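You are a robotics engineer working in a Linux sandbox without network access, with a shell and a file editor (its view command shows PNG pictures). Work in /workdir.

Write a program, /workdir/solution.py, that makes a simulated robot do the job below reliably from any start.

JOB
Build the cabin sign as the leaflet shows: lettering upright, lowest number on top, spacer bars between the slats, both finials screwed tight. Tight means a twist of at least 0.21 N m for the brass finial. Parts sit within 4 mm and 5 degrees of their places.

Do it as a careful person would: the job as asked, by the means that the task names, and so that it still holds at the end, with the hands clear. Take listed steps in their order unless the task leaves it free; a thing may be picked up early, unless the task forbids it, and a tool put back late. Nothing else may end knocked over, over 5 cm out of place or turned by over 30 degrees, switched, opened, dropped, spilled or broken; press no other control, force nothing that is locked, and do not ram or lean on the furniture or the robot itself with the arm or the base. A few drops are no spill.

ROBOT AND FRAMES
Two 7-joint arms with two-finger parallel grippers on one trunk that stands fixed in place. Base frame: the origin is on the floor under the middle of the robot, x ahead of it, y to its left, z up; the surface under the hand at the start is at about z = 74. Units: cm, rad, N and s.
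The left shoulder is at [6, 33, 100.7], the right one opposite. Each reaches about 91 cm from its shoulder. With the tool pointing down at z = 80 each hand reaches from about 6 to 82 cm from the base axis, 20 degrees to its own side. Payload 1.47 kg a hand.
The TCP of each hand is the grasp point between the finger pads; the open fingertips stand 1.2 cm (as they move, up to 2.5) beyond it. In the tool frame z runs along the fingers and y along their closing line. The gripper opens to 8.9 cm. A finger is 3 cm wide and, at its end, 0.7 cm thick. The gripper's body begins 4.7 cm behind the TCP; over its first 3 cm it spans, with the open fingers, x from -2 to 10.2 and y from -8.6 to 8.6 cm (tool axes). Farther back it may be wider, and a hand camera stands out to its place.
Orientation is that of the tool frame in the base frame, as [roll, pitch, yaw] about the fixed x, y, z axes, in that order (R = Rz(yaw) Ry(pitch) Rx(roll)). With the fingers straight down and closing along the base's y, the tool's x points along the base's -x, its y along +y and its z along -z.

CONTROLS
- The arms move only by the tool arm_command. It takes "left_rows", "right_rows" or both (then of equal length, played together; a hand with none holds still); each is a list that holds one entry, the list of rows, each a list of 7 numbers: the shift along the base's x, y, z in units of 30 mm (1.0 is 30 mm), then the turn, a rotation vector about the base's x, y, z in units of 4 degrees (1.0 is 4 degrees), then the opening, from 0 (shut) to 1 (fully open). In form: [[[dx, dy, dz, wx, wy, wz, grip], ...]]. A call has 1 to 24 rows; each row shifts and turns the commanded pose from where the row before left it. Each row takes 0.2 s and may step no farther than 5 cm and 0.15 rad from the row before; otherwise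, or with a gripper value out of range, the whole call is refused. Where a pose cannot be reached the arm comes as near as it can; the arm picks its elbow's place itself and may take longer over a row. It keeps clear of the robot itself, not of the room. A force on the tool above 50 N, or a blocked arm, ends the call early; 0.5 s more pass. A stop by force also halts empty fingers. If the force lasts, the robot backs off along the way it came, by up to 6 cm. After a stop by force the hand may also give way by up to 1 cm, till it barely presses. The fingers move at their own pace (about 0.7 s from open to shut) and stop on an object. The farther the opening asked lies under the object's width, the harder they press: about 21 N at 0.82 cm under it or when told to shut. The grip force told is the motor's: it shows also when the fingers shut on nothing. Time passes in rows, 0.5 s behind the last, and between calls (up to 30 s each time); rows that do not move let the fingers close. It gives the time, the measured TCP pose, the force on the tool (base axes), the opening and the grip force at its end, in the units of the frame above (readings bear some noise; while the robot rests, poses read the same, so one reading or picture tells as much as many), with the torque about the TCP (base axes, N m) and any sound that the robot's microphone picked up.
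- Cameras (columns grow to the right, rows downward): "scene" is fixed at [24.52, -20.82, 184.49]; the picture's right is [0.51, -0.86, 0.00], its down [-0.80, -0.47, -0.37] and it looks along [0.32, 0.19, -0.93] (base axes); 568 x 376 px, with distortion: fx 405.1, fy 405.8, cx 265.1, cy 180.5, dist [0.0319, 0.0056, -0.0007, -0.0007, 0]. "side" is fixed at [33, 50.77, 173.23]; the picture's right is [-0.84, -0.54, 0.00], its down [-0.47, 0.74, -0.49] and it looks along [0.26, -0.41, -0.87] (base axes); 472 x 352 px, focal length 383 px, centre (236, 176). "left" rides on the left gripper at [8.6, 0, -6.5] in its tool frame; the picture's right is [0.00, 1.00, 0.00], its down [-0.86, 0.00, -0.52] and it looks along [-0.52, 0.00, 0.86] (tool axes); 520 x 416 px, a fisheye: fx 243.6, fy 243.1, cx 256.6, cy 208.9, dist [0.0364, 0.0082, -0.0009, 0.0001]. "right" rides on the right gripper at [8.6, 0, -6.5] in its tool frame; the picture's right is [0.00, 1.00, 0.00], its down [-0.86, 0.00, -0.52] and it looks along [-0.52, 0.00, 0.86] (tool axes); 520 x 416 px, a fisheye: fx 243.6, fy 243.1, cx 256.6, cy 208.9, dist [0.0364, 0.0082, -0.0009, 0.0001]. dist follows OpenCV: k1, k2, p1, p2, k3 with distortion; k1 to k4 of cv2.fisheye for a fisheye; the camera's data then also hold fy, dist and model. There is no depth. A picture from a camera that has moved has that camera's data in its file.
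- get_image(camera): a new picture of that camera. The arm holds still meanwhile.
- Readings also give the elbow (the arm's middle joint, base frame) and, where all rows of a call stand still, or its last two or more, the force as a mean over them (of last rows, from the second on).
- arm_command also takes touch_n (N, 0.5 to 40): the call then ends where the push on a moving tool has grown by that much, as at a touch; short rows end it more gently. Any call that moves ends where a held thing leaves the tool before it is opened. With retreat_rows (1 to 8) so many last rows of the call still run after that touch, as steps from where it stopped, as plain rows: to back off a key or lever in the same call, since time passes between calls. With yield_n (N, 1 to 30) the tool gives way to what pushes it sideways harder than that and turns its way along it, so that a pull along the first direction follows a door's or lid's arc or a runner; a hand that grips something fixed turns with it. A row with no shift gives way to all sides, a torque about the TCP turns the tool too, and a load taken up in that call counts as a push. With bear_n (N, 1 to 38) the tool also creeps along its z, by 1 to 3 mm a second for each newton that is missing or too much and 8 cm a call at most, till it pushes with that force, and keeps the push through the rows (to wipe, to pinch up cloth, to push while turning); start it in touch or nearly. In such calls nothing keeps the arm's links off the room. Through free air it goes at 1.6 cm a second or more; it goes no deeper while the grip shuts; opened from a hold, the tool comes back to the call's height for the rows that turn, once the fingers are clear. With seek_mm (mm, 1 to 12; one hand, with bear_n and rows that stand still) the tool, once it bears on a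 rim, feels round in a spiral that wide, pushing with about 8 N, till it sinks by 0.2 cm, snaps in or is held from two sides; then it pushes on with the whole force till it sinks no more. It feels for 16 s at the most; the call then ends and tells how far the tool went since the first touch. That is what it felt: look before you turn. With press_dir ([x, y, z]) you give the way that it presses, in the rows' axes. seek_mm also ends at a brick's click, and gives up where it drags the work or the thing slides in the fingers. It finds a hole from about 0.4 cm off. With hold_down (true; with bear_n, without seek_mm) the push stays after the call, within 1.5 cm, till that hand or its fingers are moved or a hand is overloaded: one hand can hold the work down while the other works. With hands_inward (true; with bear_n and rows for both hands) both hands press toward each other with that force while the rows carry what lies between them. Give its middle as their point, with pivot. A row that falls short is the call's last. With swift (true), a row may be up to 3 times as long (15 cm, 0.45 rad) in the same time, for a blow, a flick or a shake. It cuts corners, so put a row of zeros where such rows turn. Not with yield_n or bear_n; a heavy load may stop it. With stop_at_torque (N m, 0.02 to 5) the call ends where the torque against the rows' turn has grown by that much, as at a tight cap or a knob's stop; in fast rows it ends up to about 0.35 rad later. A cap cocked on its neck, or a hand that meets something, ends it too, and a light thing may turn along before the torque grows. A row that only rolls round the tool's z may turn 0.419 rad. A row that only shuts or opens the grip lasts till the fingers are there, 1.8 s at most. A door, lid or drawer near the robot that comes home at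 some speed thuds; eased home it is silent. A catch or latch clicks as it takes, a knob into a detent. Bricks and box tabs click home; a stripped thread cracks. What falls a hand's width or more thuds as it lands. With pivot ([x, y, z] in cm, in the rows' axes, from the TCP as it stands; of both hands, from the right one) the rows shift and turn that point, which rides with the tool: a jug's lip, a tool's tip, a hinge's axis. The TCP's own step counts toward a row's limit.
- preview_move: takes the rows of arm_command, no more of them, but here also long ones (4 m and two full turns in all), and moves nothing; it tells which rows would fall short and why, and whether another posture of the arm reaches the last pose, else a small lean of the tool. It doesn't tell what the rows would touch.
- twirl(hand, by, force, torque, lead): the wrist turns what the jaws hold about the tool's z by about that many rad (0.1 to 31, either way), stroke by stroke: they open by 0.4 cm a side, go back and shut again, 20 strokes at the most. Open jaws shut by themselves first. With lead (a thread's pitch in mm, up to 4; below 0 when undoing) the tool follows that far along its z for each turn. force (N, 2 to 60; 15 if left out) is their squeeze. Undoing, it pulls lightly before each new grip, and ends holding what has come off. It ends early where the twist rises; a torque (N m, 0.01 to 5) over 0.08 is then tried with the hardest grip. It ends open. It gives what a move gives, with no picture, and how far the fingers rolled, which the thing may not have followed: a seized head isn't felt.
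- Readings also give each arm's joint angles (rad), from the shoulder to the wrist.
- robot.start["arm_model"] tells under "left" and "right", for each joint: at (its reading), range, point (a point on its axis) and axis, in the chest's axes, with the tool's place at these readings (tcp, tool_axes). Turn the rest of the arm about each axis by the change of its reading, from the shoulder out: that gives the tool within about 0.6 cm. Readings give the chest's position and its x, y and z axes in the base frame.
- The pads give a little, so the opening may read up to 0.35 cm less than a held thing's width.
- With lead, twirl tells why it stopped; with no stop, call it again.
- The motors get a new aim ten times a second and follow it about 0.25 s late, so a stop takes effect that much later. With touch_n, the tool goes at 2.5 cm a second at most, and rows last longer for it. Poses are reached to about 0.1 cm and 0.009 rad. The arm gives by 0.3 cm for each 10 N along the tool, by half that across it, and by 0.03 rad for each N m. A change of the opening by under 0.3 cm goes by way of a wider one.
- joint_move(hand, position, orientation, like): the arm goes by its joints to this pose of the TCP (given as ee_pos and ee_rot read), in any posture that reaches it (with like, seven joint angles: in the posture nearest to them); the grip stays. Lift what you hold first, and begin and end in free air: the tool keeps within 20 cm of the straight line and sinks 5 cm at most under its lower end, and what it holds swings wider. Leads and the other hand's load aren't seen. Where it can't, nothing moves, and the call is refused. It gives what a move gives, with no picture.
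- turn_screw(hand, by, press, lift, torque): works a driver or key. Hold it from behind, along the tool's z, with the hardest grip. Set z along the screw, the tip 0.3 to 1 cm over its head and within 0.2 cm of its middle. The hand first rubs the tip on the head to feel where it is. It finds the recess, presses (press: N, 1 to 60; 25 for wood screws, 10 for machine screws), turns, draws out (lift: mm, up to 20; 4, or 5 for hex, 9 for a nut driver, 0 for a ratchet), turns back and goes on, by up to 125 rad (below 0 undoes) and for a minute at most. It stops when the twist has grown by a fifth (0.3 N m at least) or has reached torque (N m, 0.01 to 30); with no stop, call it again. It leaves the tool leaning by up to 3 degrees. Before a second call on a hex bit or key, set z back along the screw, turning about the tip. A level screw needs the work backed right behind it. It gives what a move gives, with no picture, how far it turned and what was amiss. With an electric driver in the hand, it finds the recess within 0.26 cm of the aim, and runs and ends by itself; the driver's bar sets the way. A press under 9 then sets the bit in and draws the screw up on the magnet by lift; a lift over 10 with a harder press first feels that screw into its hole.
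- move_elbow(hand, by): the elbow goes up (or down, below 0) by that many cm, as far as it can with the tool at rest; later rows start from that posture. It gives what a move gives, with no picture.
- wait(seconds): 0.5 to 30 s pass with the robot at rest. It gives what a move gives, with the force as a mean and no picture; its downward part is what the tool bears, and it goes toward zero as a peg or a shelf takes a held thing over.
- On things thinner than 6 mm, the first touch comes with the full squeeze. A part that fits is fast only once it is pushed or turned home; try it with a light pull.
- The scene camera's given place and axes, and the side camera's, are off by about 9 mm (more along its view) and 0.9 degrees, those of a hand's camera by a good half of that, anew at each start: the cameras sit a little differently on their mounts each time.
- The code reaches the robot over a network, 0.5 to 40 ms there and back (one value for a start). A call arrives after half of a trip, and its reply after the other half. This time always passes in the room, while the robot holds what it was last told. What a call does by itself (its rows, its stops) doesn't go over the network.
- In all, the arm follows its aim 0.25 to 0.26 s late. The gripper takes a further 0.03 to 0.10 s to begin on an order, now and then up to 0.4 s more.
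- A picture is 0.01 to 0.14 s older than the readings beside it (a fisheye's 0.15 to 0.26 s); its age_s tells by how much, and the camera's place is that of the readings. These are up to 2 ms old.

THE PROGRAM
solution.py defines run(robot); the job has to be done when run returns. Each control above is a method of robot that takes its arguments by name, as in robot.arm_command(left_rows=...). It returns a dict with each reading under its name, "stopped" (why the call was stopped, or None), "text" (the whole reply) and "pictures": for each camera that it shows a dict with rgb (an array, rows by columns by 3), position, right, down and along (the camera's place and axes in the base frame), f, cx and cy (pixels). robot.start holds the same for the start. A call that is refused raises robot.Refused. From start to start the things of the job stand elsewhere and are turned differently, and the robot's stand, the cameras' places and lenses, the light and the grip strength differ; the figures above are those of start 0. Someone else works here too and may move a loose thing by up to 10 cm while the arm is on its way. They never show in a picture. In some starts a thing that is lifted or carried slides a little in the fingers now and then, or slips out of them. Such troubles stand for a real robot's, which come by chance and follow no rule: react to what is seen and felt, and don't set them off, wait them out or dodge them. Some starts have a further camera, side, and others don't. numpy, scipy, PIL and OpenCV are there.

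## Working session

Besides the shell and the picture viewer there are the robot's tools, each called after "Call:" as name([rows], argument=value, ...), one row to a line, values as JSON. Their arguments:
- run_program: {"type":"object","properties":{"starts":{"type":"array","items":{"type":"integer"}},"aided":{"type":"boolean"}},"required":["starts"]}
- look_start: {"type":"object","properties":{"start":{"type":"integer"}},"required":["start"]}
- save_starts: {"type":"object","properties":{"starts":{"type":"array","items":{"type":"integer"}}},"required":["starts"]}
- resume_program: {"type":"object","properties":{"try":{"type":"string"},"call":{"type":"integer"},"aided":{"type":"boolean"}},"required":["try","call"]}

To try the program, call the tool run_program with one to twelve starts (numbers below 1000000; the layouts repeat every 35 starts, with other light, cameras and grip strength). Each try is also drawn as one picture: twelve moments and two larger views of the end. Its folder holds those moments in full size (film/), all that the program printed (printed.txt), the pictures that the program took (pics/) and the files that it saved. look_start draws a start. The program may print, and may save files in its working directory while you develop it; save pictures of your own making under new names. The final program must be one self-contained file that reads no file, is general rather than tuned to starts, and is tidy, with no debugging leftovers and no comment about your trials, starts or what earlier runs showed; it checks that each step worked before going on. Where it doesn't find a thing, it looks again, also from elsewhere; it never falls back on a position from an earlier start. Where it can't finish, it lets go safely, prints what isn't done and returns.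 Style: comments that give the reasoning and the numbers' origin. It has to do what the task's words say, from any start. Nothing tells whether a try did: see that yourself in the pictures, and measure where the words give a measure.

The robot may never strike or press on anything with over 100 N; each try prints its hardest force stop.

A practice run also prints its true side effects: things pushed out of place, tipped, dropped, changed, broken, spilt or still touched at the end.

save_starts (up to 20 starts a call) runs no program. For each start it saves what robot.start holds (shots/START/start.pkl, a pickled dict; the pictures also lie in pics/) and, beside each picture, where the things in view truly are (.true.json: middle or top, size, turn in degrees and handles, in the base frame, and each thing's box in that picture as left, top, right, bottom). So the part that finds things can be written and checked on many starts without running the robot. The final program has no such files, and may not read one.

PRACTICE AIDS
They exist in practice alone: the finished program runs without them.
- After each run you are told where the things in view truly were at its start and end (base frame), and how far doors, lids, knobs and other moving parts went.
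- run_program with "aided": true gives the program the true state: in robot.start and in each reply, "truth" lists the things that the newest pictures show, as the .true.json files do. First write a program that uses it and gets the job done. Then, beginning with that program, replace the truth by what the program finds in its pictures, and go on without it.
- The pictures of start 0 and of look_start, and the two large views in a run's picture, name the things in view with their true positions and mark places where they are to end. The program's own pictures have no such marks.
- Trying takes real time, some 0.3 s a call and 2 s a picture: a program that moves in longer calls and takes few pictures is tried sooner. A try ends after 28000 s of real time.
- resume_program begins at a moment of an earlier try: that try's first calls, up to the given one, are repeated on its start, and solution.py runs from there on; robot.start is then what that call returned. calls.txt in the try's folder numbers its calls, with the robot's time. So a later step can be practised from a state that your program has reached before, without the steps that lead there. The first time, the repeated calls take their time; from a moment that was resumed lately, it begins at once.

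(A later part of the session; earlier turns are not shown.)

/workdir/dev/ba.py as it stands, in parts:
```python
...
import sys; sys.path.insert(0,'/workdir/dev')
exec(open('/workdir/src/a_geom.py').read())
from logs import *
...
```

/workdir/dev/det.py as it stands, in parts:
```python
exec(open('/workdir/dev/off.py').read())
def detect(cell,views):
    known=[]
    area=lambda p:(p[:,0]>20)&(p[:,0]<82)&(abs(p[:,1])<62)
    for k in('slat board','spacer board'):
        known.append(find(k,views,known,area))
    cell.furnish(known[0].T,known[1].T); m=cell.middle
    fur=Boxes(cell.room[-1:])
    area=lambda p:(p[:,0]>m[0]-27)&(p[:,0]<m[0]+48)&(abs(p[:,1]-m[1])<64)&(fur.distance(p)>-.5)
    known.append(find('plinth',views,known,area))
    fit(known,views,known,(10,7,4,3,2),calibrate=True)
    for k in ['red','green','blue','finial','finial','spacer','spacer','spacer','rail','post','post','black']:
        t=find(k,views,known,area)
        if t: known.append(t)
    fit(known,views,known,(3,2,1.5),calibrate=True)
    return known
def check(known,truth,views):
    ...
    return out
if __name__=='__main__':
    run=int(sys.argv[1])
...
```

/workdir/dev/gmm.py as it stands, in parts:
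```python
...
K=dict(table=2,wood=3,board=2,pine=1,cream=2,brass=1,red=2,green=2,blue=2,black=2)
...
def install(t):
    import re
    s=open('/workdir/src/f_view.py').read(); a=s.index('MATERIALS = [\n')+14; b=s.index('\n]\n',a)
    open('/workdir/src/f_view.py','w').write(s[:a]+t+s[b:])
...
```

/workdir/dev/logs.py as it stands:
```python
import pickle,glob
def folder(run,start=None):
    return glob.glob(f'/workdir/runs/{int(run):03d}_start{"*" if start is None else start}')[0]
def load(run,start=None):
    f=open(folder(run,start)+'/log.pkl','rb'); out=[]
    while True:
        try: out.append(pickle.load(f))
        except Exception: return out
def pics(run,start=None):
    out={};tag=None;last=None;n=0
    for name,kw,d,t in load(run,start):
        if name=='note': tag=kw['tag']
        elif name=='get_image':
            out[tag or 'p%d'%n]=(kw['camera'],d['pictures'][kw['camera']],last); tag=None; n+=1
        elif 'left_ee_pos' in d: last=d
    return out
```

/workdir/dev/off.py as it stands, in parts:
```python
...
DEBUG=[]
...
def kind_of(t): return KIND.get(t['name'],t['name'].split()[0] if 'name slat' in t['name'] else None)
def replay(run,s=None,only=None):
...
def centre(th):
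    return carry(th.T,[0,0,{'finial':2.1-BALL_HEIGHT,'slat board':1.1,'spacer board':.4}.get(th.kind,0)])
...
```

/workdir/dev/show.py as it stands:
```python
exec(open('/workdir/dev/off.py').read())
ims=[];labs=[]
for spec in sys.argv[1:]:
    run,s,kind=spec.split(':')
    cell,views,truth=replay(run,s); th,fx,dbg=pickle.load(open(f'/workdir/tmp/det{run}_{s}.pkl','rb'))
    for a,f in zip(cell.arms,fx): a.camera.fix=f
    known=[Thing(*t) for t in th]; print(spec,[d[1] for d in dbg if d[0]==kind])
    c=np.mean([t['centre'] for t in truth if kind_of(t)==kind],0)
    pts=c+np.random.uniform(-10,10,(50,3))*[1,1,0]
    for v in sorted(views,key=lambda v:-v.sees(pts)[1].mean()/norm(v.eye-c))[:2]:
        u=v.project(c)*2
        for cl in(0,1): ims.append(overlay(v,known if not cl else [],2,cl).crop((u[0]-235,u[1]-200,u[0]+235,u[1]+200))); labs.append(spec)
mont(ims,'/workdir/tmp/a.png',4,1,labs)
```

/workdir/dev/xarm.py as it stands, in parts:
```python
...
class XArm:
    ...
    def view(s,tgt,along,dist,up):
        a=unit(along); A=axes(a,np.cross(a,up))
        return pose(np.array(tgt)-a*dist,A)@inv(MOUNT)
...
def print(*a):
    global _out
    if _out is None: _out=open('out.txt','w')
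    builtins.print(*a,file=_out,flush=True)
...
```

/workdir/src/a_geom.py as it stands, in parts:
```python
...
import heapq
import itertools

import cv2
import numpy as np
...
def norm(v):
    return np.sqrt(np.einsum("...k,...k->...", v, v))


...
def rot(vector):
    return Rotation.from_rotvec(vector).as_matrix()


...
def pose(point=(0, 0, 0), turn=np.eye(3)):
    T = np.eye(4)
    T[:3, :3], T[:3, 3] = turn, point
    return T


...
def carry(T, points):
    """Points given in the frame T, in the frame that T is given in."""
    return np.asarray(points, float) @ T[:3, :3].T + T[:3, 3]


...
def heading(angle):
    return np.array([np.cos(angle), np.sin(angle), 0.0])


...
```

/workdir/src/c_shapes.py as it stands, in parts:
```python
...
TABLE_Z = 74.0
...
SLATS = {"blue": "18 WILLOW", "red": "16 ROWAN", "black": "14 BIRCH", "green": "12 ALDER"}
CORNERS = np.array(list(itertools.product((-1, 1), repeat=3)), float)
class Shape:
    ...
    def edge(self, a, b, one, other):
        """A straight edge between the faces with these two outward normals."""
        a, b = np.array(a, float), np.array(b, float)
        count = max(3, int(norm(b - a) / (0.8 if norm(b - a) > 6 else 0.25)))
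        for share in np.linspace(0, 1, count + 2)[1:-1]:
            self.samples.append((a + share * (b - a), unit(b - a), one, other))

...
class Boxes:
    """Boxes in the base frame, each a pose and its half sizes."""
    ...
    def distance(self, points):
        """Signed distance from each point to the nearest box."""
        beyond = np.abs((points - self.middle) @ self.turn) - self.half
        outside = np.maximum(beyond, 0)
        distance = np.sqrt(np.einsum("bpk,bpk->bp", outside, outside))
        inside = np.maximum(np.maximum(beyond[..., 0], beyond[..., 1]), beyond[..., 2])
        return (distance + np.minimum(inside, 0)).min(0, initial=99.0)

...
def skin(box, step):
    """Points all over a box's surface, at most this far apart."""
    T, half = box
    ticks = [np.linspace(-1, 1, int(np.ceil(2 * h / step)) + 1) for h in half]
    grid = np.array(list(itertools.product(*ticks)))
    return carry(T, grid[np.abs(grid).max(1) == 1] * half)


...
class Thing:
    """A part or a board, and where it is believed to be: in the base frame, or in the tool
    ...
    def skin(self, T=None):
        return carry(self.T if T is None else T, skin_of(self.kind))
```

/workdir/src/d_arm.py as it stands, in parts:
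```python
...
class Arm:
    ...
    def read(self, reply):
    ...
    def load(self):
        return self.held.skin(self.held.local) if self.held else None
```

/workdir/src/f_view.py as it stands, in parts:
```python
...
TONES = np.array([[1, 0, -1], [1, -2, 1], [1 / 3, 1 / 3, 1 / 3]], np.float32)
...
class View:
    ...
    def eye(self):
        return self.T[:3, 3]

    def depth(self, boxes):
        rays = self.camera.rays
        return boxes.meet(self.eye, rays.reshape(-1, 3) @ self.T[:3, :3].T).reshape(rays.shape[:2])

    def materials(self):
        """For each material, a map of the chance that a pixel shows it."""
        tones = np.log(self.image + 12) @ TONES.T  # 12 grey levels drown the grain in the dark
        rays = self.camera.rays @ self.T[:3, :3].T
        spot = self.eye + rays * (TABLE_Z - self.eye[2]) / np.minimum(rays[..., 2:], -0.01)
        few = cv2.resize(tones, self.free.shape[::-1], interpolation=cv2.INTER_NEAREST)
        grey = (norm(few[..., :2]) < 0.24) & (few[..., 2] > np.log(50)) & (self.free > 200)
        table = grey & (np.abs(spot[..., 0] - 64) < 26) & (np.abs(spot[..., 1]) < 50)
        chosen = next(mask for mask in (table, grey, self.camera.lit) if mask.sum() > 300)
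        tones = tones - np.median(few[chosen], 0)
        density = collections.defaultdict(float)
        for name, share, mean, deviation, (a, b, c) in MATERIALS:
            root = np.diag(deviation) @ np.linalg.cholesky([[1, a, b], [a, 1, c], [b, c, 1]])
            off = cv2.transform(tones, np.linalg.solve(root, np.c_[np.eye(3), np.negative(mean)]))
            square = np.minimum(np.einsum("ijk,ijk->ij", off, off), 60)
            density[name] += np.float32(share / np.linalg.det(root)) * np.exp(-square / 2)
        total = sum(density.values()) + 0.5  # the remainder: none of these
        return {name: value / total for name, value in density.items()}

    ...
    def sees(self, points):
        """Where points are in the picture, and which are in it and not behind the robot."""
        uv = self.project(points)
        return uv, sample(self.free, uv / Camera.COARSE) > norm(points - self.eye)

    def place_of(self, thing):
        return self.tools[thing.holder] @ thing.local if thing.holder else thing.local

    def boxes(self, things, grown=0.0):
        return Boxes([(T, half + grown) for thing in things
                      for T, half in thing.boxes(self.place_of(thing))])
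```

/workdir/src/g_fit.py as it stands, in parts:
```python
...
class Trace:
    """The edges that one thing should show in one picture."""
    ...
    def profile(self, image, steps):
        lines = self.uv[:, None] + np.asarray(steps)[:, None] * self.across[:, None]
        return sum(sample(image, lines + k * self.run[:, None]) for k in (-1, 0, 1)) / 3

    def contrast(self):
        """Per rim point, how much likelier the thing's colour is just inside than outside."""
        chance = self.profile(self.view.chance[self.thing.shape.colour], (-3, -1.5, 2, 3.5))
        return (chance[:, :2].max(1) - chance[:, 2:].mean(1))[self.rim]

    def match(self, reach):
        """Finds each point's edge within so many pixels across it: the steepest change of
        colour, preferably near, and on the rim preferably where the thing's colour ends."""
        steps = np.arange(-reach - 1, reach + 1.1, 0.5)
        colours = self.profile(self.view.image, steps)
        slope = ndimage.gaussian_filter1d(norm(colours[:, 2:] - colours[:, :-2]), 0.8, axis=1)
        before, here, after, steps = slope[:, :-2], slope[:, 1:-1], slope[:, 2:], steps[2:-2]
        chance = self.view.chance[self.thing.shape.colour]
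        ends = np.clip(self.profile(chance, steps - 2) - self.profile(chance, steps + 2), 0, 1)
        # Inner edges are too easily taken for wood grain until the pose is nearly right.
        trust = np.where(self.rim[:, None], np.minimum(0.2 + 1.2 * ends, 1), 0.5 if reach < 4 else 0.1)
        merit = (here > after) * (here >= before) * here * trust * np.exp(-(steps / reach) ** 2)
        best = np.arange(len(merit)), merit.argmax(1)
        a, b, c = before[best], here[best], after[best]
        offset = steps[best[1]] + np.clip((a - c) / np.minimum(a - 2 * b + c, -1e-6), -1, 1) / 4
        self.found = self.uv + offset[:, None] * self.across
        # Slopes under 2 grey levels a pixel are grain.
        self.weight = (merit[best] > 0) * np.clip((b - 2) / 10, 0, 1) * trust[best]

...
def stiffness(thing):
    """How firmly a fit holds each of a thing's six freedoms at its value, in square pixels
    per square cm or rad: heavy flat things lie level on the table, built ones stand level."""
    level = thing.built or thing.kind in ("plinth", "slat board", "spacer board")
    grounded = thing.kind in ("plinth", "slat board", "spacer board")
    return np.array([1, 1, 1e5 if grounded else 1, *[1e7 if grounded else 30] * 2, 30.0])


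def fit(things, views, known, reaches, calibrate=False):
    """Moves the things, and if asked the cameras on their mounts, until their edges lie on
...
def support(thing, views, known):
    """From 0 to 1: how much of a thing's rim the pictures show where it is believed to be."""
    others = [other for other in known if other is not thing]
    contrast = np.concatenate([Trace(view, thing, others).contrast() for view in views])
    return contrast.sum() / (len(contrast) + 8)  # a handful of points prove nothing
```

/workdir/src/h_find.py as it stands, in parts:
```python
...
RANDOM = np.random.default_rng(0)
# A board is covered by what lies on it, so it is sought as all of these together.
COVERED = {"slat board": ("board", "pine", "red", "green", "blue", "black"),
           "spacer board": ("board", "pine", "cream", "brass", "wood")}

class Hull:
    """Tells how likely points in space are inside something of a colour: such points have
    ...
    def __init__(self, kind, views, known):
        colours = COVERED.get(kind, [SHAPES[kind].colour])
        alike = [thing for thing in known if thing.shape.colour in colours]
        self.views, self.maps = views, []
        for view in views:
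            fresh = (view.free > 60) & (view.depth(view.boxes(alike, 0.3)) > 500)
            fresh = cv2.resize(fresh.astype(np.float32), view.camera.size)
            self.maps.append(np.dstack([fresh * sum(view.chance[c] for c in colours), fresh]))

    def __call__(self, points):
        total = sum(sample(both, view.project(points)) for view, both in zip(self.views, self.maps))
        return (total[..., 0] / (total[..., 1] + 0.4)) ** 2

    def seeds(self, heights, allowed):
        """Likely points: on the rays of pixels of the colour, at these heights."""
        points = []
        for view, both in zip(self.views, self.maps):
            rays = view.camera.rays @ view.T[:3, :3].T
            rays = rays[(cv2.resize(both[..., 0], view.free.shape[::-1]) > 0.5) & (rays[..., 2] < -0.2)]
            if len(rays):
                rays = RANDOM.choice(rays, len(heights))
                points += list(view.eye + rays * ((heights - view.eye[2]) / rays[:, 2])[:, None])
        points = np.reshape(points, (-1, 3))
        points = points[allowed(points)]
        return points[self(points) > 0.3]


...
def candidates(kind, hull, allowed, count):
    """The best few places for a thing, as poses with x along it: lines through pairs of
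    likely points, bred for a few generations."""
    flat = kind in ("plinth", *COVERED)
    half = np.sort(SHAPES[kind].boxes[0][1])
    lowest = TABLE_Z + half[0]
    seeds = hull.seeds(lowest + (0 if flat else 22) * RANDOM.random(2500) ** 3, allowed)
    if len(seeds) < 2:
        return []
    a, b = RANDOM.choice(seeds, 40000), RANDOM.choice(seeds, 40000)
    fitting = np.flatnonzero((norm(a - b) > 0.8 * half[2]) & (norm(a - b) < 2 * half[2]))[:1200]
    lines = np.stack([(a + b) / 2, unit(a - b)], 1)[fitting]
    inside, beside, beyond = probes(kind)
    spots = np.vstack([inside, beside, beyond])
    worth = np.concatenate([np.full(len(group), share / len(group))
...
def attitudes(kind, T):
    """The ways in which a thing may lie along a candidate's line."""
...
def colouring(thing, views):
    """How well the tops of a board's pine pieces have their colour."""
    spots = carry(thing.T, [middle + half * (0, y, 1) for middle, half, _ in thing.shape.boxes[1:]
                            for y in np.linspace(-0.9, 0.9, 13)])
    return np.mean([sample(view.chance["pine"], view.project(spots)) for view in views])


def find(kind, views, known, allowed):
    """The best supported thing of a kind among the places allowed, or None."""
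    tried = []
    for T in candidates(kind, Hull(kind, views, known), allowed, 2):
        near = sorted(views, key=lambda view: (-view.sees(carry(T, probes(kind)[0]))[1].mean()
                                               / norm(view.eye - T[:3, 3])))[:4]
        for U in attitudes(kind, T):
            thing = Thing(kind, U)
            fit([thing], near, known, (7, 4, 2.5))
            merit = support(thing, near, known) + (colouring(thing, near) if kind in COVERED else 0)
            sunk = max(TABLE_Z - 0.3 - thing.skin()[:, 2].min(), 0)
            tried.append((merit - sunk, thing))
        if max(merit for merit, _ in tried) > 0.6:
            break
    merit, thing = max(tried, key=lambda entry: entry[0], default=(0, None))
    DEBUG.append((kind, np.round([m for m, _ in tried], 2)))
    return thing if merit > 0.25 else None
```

View /workdir/tmp/a.png

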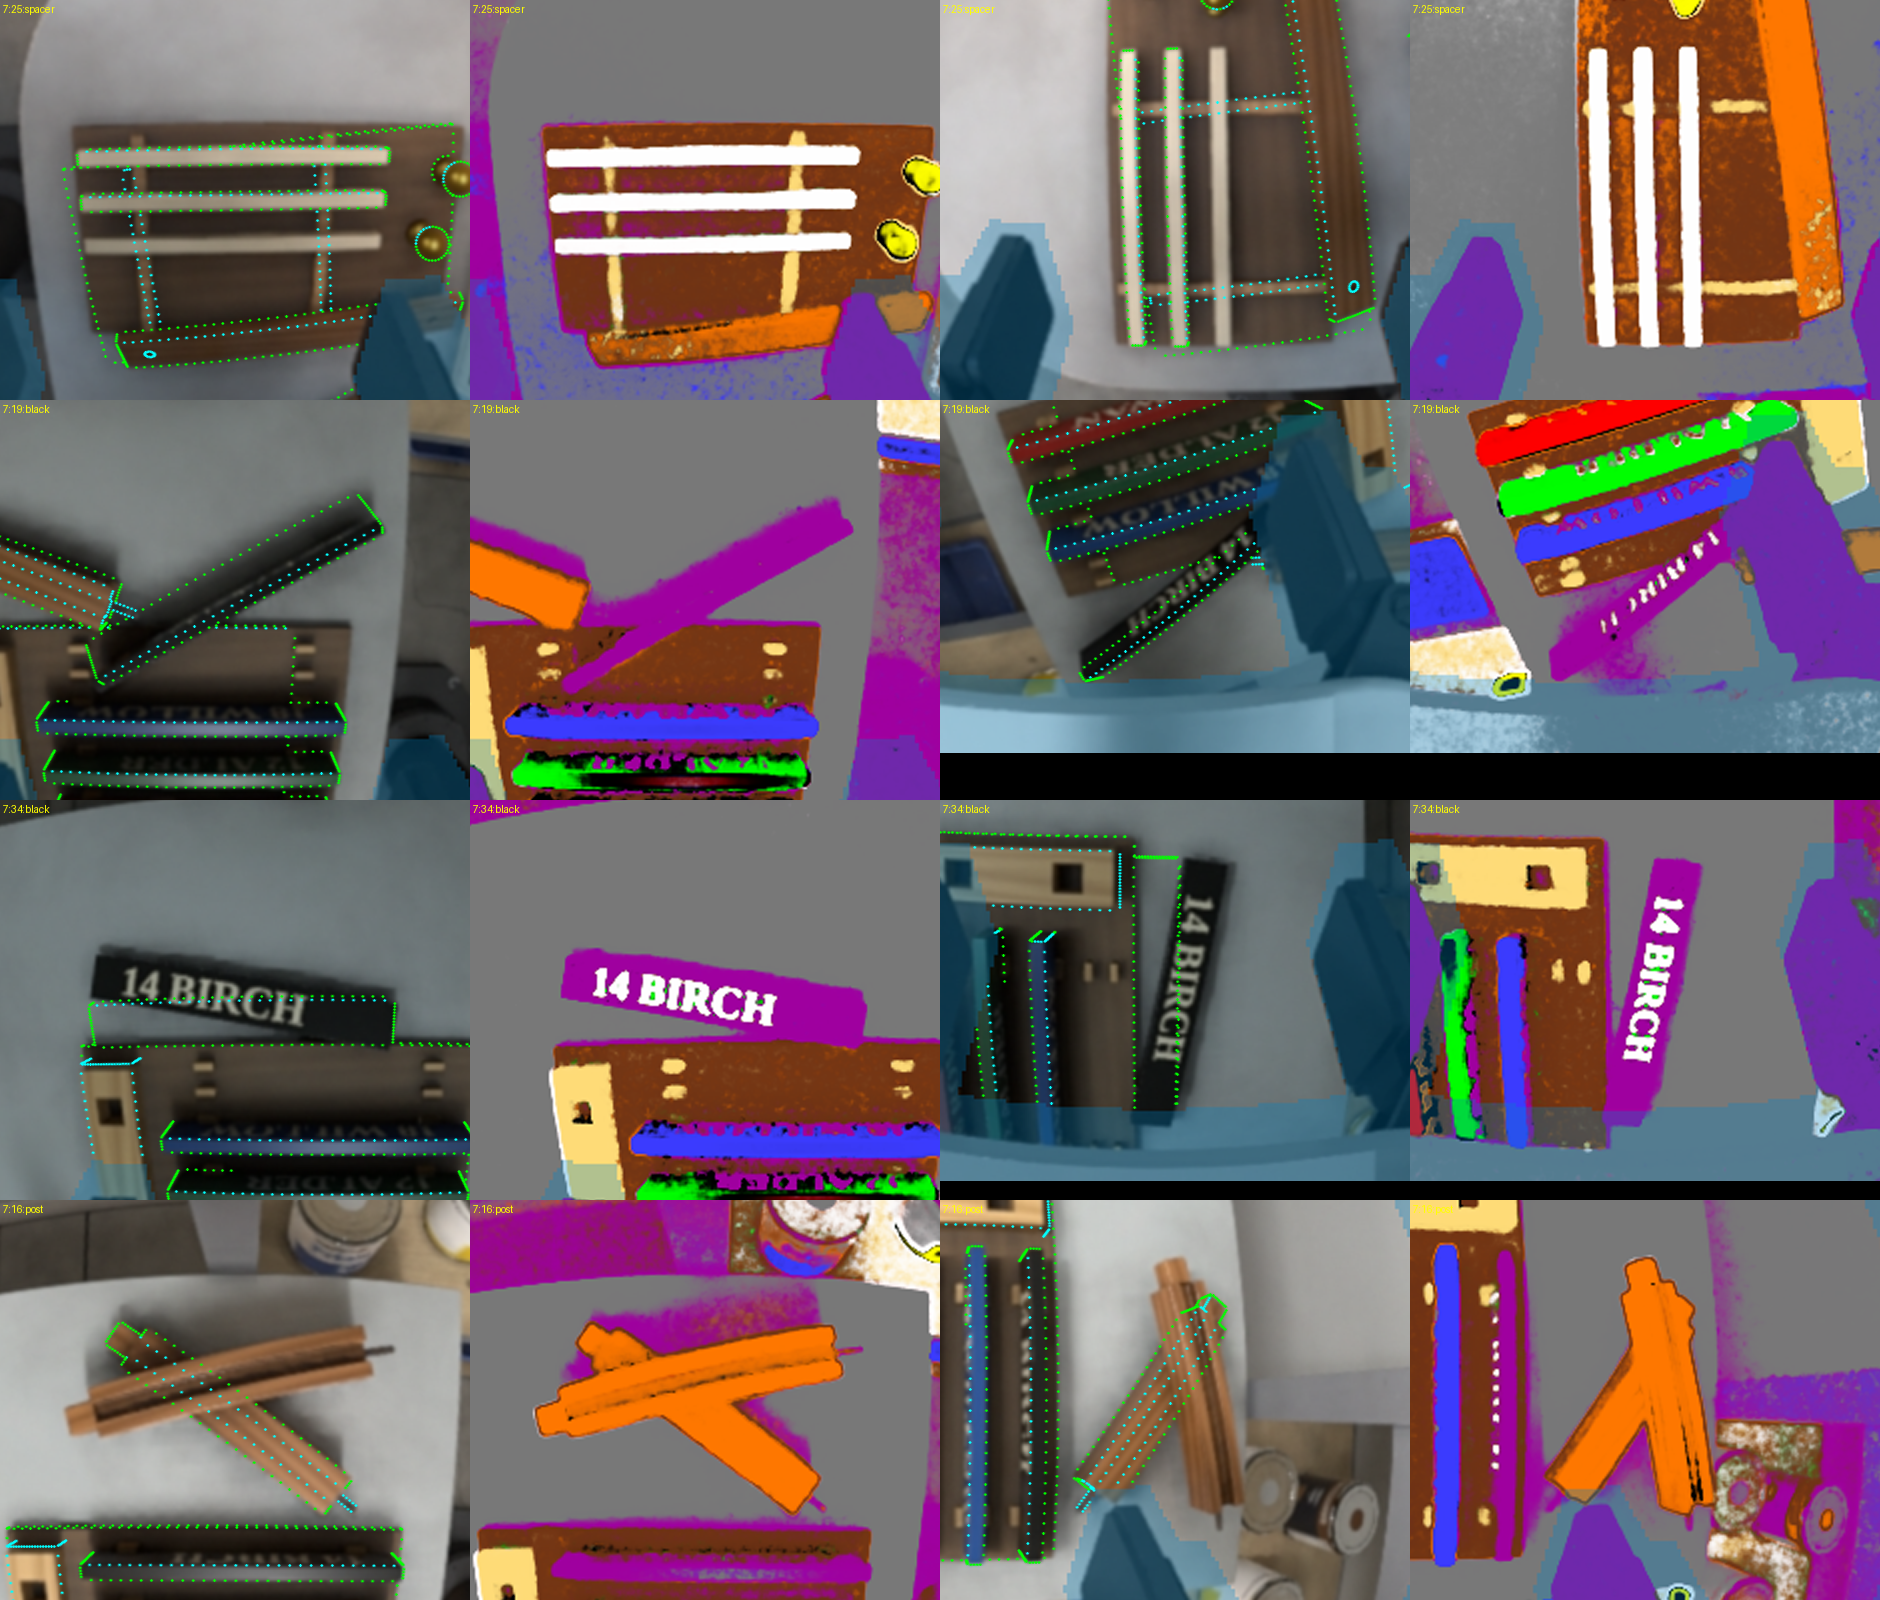

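```bash
cd /workdir && python3 - <<'E'
s=open('src/f_view.py').read()
a=s.index("    def materials(self)"); b=s.index("        density = ")
s=s[:a]+'''    def tones(self):
        """Warmth, hue and brightness of each pixel against those of the table near it."""
        tones = np.log(self.image + 12) @ TONES.T  # 12 grey levels drown the grain in the dark
        rays = self.camera.rays @ self.T[:3, :3].T
        spot = self.eye + rays * (TABLE_Z - self.eye[2]) / np.minimum(rays[..., 2:], -0.01)
        few = cv2.resize(tones, self.free.shape[::-1])
        grey = (norm(few[..., :2]) < 0.24) & (few[..., 2] > np.log(50)) & (self.free > 200)
        table = grey & (np.abs(spot[..., 0] - 62) < 30) & (np.abs(spot[..., 1]) < 56)
        chosen = next(mask for mask in (table, grey, self.camera.lit) if mask.sum() > 500)
        usual = np.median(few[chosen], 0)
        off = few - usual
        # Paper, floor and deep shadows would mislead; daylight shifts the warmth, not the hue.
        plain = table & (np.abs(off) < [0.13, 0.03, 0.7]).all(2)
        sums = cv2.resize(np.dstack([off * plain[..., None], plain]), None, fx=1 / 4, fy=1 / 4,
                          interpolation=cv2.INTER_AREA)
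        sums = cv2.GaussianBlur(sums, (0, 0), 4)
        return tones - usual - cv2.resize(sums[..., :3] / (sums[..., 3:] + 0.01), self.camera.size)

    def materials(self):
        """For each material, a map of the chance that a pixel shows it."""
        tones = self.tones()
'''+s[b:]
open('src/f_view.py','w').write(s)

s=open('src/g_fit.py').read()
a=s.index("    def contrast(self)"); b=s.index("    def match(self")
s=s[:a]+'''    def agreement(self):
        """Per rim point, half for the thing's colour ending there and half for a crisp edge."""
        chance = self.profile(self.view.chance[self.thing.shape.colour], (-3, -1.8, 2, 3.5))
        self.match(2)
        crisp = self.weight * np.exp(-norm(self.found - self.uv) ** 2)
        return (chance @ [0.25, 0.25, -0.25, -0.25] + crisp / 2)[self.rim]

'''+s[b:]
s=s.replace('''    contrast = np.concatenate([Trace(view, thing, others).contrast() for view in views])
    return contrast.sum() / (len(contrast) + 8)''','''    marks = np.concatenate([Trace(view, thing, others).agreement() for view in views])
    return marks.sum() / (len(marks) + 8)''')
s=s.replace("        best = np.arange(len(merit)), merit.argmax(1)","        best = np.arange(len(merit)), merit.argmax(1)")
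open('src/g_fit.py','w').write(s)

s=open('src/h_find.py').read()
s=s.replace(', "blue", "black"),',', "blue"),').replace('"brass", "wood")}','"brass")}')
s=s.replace("if thing.shape.colour in colours]","if kind in COVERED or thing.shape.colour in colours]")
s=s.replace('''            self.maps.append(np.dstack([fresh * sum(view.chance[c] for c in colours), fresh]))
''','''            chance = sum(view.chance[colour] for colour in colours)
            if kind in SLATS:  # with its cream lettering
                chance += view.chance["cream"] * np.minimum(4 * cv2.blur(chance, (15, 15)), 1)
            self.maps.append(np.dstack([fresh * chance, fresh]))
''')
s=s.replace("(total[..., 1] + 0.4)","np.maximum(total[..., 1] + 0.2, 2)")
s=s.replace('''def seeds(self, heights, allowed):
        """Likely points: on the rays of pixels of the colour, at these heights."""''','''def seeds(self, heights, allowed, radius):
        """Likely points on the rays of pixels of the colour, at these heights, but for those
        amid a patch wider than the radius."""''')
s=s.replace("        return points[self(points) > 0.3]","""        points = points[self(points) > 0.3]
        around = radius * np.array([heading(k * np.pi / 3) for k in range(6)])
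        return points[self(points) - self(points[:, None] + around).mean(1) > 0.25]""")
s=s.replace("** 3, allowed)","** 3, allowed, half[1] + 3)")
s=s.replace("[:1200]","[:2500]").replace("40000","80000")
a=s.index("def find(")
s=s[:a]+'''def best_views(T, views, count=4):
    spots = carry(T, 6 * CORNERS)
    return sorted(views, key=lambda view: -view.sees(spots)[1].mean() / norm(view.eye - T[:3, 3]))[:count]


def trial(kind, T, views, known):
    """Fits a thing from a first guess. Returns its merit and the thing."""
    thing = Thing(kind, T)
    fit([thing], views, known, (7, 4, 2.5))
    merit = support(thing, views, known) + (colouring(thing, views) / 2 if kind in COVERED else 0)
    # Things neither sink into nor hover over what bears them.
    points = thing.skin()
    gap = min(points[:, 2].min() - TABLE_Z, views[0].boxes(known).distance(points).min())
    return merit - 0.5 * max(-0.3 - gap, 0) - 0.1 * np.clip(gap - 0.3, 0, 1), thing


def find(kind, views, known, allowed):
    """The best supported thing of a kind among the places allowed, or None."""
    tried = [(0.25, None)]
    for T in candidates(kind, Hull(kind, views, known), allowed, 4):
        tried += [trial(kind, U, best_views(T, views), known) for U in attitudes(kind, T)]
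        merit, thing = max(tried, key=operator.itemgetter(0))
        if merit > 0.65:
            break
    # A fit may have caught on a wrong edge; it is shaken a few times unless it is plainly right.
    for _ in range(14):
        merit, thing = max(tried, key=operator.itemgetter(0))
        if thing is None or merit > 0.8:
            break
        half = thing.shape.boxes[0][1]
        shake = RANDOM.normal(0, np.r_[0.4 + 0.1 * half, 1.0 / norm(half * (1 - np.eye(3)))])
        shake *= stiffness(thing) < 1e3
        tried.append(trial(kind, thing.T @ pose(shake[:3], rot(shake[3:])), best_views(thing.T, views), known))
    DEBUG.append((kind, np.round([m for m, _ in tried], 2)))
    return max(tried, key=operator.itemgetter(0))[1]
'''
open('src/h_find.py','w').write(s)
s=open('src/a_geom.py').read()
s=s.replace("import itertools\n","import itertools\nimport operator\n")
open('src/a_geom.py','w').write(s)
s=open('dev/det.py').read()
s=s.replace("    fit(known,views,known,(3,2,1.5),calibrate=True)\n","""    fit(known,views,known,(3,2),calibrate=True)
    for t in list(known):
        sp=support(t,best_views(t.T,views),known)
        if sp<.7:
            rest=[o for o in known if o is not t]; n=find(t.kind,views,rest,area)
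            if n and trial(n.kind,n.T,best_views(n.T,views),rest)[0]>trial(t.kind,t.T,best_views(t.T,views),rest)[0]: t.local=n.T
    fit(known,views,known,(3,2,1.5),calibrate=True)
""").replace("e>.25","e>.3")
open('dev/det.py','w').write(s)
E
cat > dev/relabel.py <<'E'
# refit the colour model from detections that agree with the truth
exec(open('/workdir/dev/off.py').read())
import gmm
names=gmm.names; S={n:[] for n in names}; S['shadow']=[]; rng=np.random.default_rng(0)
def label(v,known,m,bad):
    d=v.camera.rays@v.T[:3,:3].T; e=v.eye
    dep=np.where(d[...,2]<-.05,(74-e[2])/d[...,2],1e3); P=e+d*dep[...,None]-m
    lab=np.where((P[...,0]>-18)&(abs(P[...,1]+4)<50)&((P[...,0]<17)|((P[...,0]<40)&(P[...,1]<-5))),0,-1)
    for t in known:
        bx=[(B,c[2]) for B,c in zip(t.boxes(v.place_of(t)),t.shape.boxes)]
        if t.kind=='slat board': bx+=[((t.T@pose((x,0,.9)),np.array([1.2,9,.6])),'steel') for x in(-12,5)]
        for B,col in bx:
            a=v.depth(Boxes([B])); hit=a<dep; dep[hit]=a[hit]; lab[hit]=names.index(col) if col in names else -1
    W=e+d*dep[...,None]
    for o in bad: lab[norm((W-o)[...,:2])<15]=-1
    lab[v.free<dep]=-1
    full=np.repeat(np.repeat(lab,2,0),2,1)
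    ok=ndimage.minimum_filter(full,3)==ndimage.maximum_filter(full,3); near=ndimage.maximum_filter(full,21)>0; full[~ok]=-1
    full[(full==0)&(ndimage.maximum_filter(full,7)>0)]=-1
    f=v.tones()
    for i,n in enumerate(names):
        for x in [f[full==i]]+([f[(full==0)&near]] if i==0 else []):
            if len(x): S[n].append(x[rng.integers(len(x),size=min(len(x),150))])
if __name__=='__main__':
  for fn in sorted(glob.glob('/workdir/tmp/det*_*.pkl')):
    run,s=fn.split('det')[1][:-4].split('_')
    cell,views,truth=replay(run,s); th,fx,dbg=pickle.load(open(fn,'rb'))
    for a,f in zip(cell.arms,fx): a.camera.fix=f
    known=[Thing(*t) for t in th]; m=(known[0].T+known[1].T)[:3,3]/2
    bad=[np.array(t['centre']) for t in truth if min([norm(centre(k)-t['centre']) for k in known if k.kind==kind_of(t)],default=9)>.35]
    for v in views: label(v,known,m,bad)
  gmm.K['table']=3
  t=gmm.table(S); gmm.install(t); print(t)
E
export OMP_NUM_THREADS=1 OPENBLAS_NUM_THREADS=1; python3 dev/relabel.py;  (python3 dev/det.py 7 0 1 2 7 9 13 & python3 dev/det.py 7 16 19 25 26 30 34; wait)
```

```text
    ("table", 0.03, (-0.038, -0.007, -0.192), (0.082, 0.016, 0.279), (0.56, -0.89, -0.51)),
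    ("table", 0.05, (0.034, 0.003, -0.492), (0.032, 0.016, 0.212), (0.11, -0.54, 0.01)),
    ("table", 0.93, (-0.004, -0.001, -0.005), (0.018, 0.011, 0.089), (0.07, -0.11, -0.04)),
    ("wood", 0.15, (0.465, 0.027, -0.788), (0.194, 0.034, 0.341), (-0.33, -0.62, -0.06)),
    ("wood", 0.64, (0.660, -0.011, -0.399), (0.098, 0.038, 0.133), (-0.88, -0.56, 0.46)),
    ("wood", 0.22, (0.371, 0.057, -0.155), (0.121, 0.019, 0.193), (-0.42, -0.78, 0.28)),
    ("board", 0.23, (0.273, 0.010, -0.999), (0.146, 0.036, 0.513), (-0.01, -0.82, -0.12)),
    ("board", 0.77, (0.349, 0.005, -0.694), (0.055, 0.023, 0.209), (-0.40, 0.06, -0.11)),
    ("pine", 1.00, (0.511, -0.093, -0.274), (0.090, 0.037, 0.300), (-0.75, -0.23, -0.12)),
    ("cream", 0.15, (0.204, -0.064, -0.304), (0.066, 0.034, 0.187), (-0.60, -0.58, 0.55)),
    ("cream", 0.85, (0.109, -0.036, 0.199), (0.060, 0.029, 0.110), (-0.71, 0.02, -0.15)),
    ("brass", 1.00, (1.142, -0.608, -0.798), (0.230, 0.132, 0.386), (-0.90, -0.82, 0.57)),
    ("red", 0.10, (0.896, 0.527, -1.599), (0.190, 0.192, 0.354), (0.77, 0.21, -0.10)),
    ("red", 0.90, (0.997, 0.759, -0.737), (0.257, 0.235, 0.216), (0.92, -0.82, -0.69)),
    ("green", 0.57, (0.054, -0.500, -0.973), (0.148, 0.212, 0.319), (0.63, -0.19, 0.51)),
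    ("green", 0.43, (-0.218, -0.793, -0.792), (0.063, 0.114, 0.105), (0.86, 0.23, 0.44)),
    ("blue", 0.34, (-0.370, 0.112, -0.756), (0.166, 0.057, 0.430), (-0.42, 0.20, -0.32)),
    ("blue", 0.66, (-0.830, 0.065, -0.706), (0.145, 0.057, 0.236), (0.83, 0.32, 0.56)),
    ("black", 0.32, (0.052, 0.016, -1.463), (0.109, 0.056, 0.217), (-0.51, 0.53, -0.52)),
    ("black", 0.68, (0.035, -0.013, -1.151), (0.043, 0.029, 0.216), (-0.12, -0.06, 0.38)),
0 14
16 17
1 11
19 8
25 15
2 18 spacer:0.47/0.67
26 10 spacer:0.45/0.73
7 10
9 9
30 11
34 13 rail:0.69/0.60
13 14 spacer:1.06/0.74 rail:0.71/0.64
```

```bash
cd /workdir && python3 dev/show.py 7:13:spacer 7:34:rail 7:2:spacer; python3 - <<'E'
exec(open('/workdir/dev/off.py').read())
for s in(13,34,2):
    th,fx,dbg=pickle.load(open(f'/workdir/tmp/det7_{s}.pkl','rb'))
    print([(k,T[:3,3],T[2,:3]) for k,T in th if k in('spacer','rail')])
E
```

```text
7:13:spacer [array([0.25, 0.74, 0.45, 0.59, 0.74, 0.61, 0.74, 0.61, 0.73, 0.78, 0.59, 0.61, 0.78, 0.74, 0.59, 0.75]), array([0.25, 0.78, 0.78, 0.77, 0.61, 0.77, 0.78, 0.51, 0.77, 0.61, 0.74, 0.6 , 0.65, 0.73, 0.61, 0.62]), array([0.25, 0.77, 0.63, 0.77, 0.59, 0.66, 0.49, 0.63, 0.76, 0.77, 0.73, 0.64, 0.63, 0.67, 0.77, 0.64]), array([0.25, 0.78, 0.64, 0.74, 0.64, 0.61, 0.73, 0.68, 0.74, 0.76, 0.74, 0.71, 0.73, 0.74, 0.64, 0.79])]
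7:34:rail [array([ 0.25,  0.63,  0.61,  0.64,  0.29,  0.2 ,  0.16,  0.26,  0.18,  0.33,  0.36,  0.2 ,  0.04,  0.52,  0.37,  0.33, -0.36,  0.33,  0.43,  0.37,  0.41,  0.63,  0.65,  0.43,  0.45,  0.64,  0.64,
        0.45,  0.63,  0.44,  0.29]), array([ 0.25,  0.63,  0.64,  0.63,  0.34,  0.35,  0.34,  0.26, -0.4 ,  0.35,  0.38,  0.36,  0.13, -0.25, -0.6 , -0.17, -0.03,  0.43,  0.44,  0.35,  0.4 ,  0.62,  0.15,  0.55,  0.37,  0.63,  0.64,
        0.26,  0.34,  0.47,  0.63])]
7:2:spacer [array([0.25, 0.81]), array([0.25, 0.77, 0.77, 0.77, 0.65, 0.67, 0.77, 0.77, 0.77, 0.74, 0.77, 0.47, 0.75, 0.77, 0.63, 0.62]), array([0.25, 0.74, 0.6 , 0.49, 0.74, 0.59, 0.72, 0.73, 0.6 , 0.55, 0.6 , 0.72, 0.74, 0.74, 0.73, 0.76])]
[('spacer', array([52.44, 39.52, 77.24]), array([-0.  ,  0.93, -0.36])), ('spacer', array([52.39, 42.94, 76.31]), array([ 0.  , -1.  , -0.05])), ('spacer', array([52.3 , 46.55, 76.27]), array([ 0.01, -0.04,  1.  ])), ('rail', array([55.82, 33.64, 76.84]), array([-0.  , -0.33,  0.94]))]
[('spacer', array([52.2 , 40.04, 76.35]), array([-0.  ,  0.98, -0.22])), ('spacer', array([52.37, 43.68, 76.32]), array([ 0.  , -0.99, -0.12])), ('spacer', array([52.48, 47.31, 76.23]), array([-0.01,  1.  , -0.04])), ('rail', array([55.32, 34.15, 76.89]), array([ 0.  , -0.34,  0.94]))]
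[('spacer', array([47.93, 33.75, 76.32]), array([-0.  , -0.27,  0.96])), ('spacer', array([47.76, 37.16, 76.31]), array([-0.  ,  0.11, -0.99])), ('spacer', array([47.51, 40.86, 76.66]), array([ 0.05, -0.08,  1.  ])), ('rail', array([51.74, 28.02, 76.25]), array([-0.01, -0.01,  1.  ]))]
```

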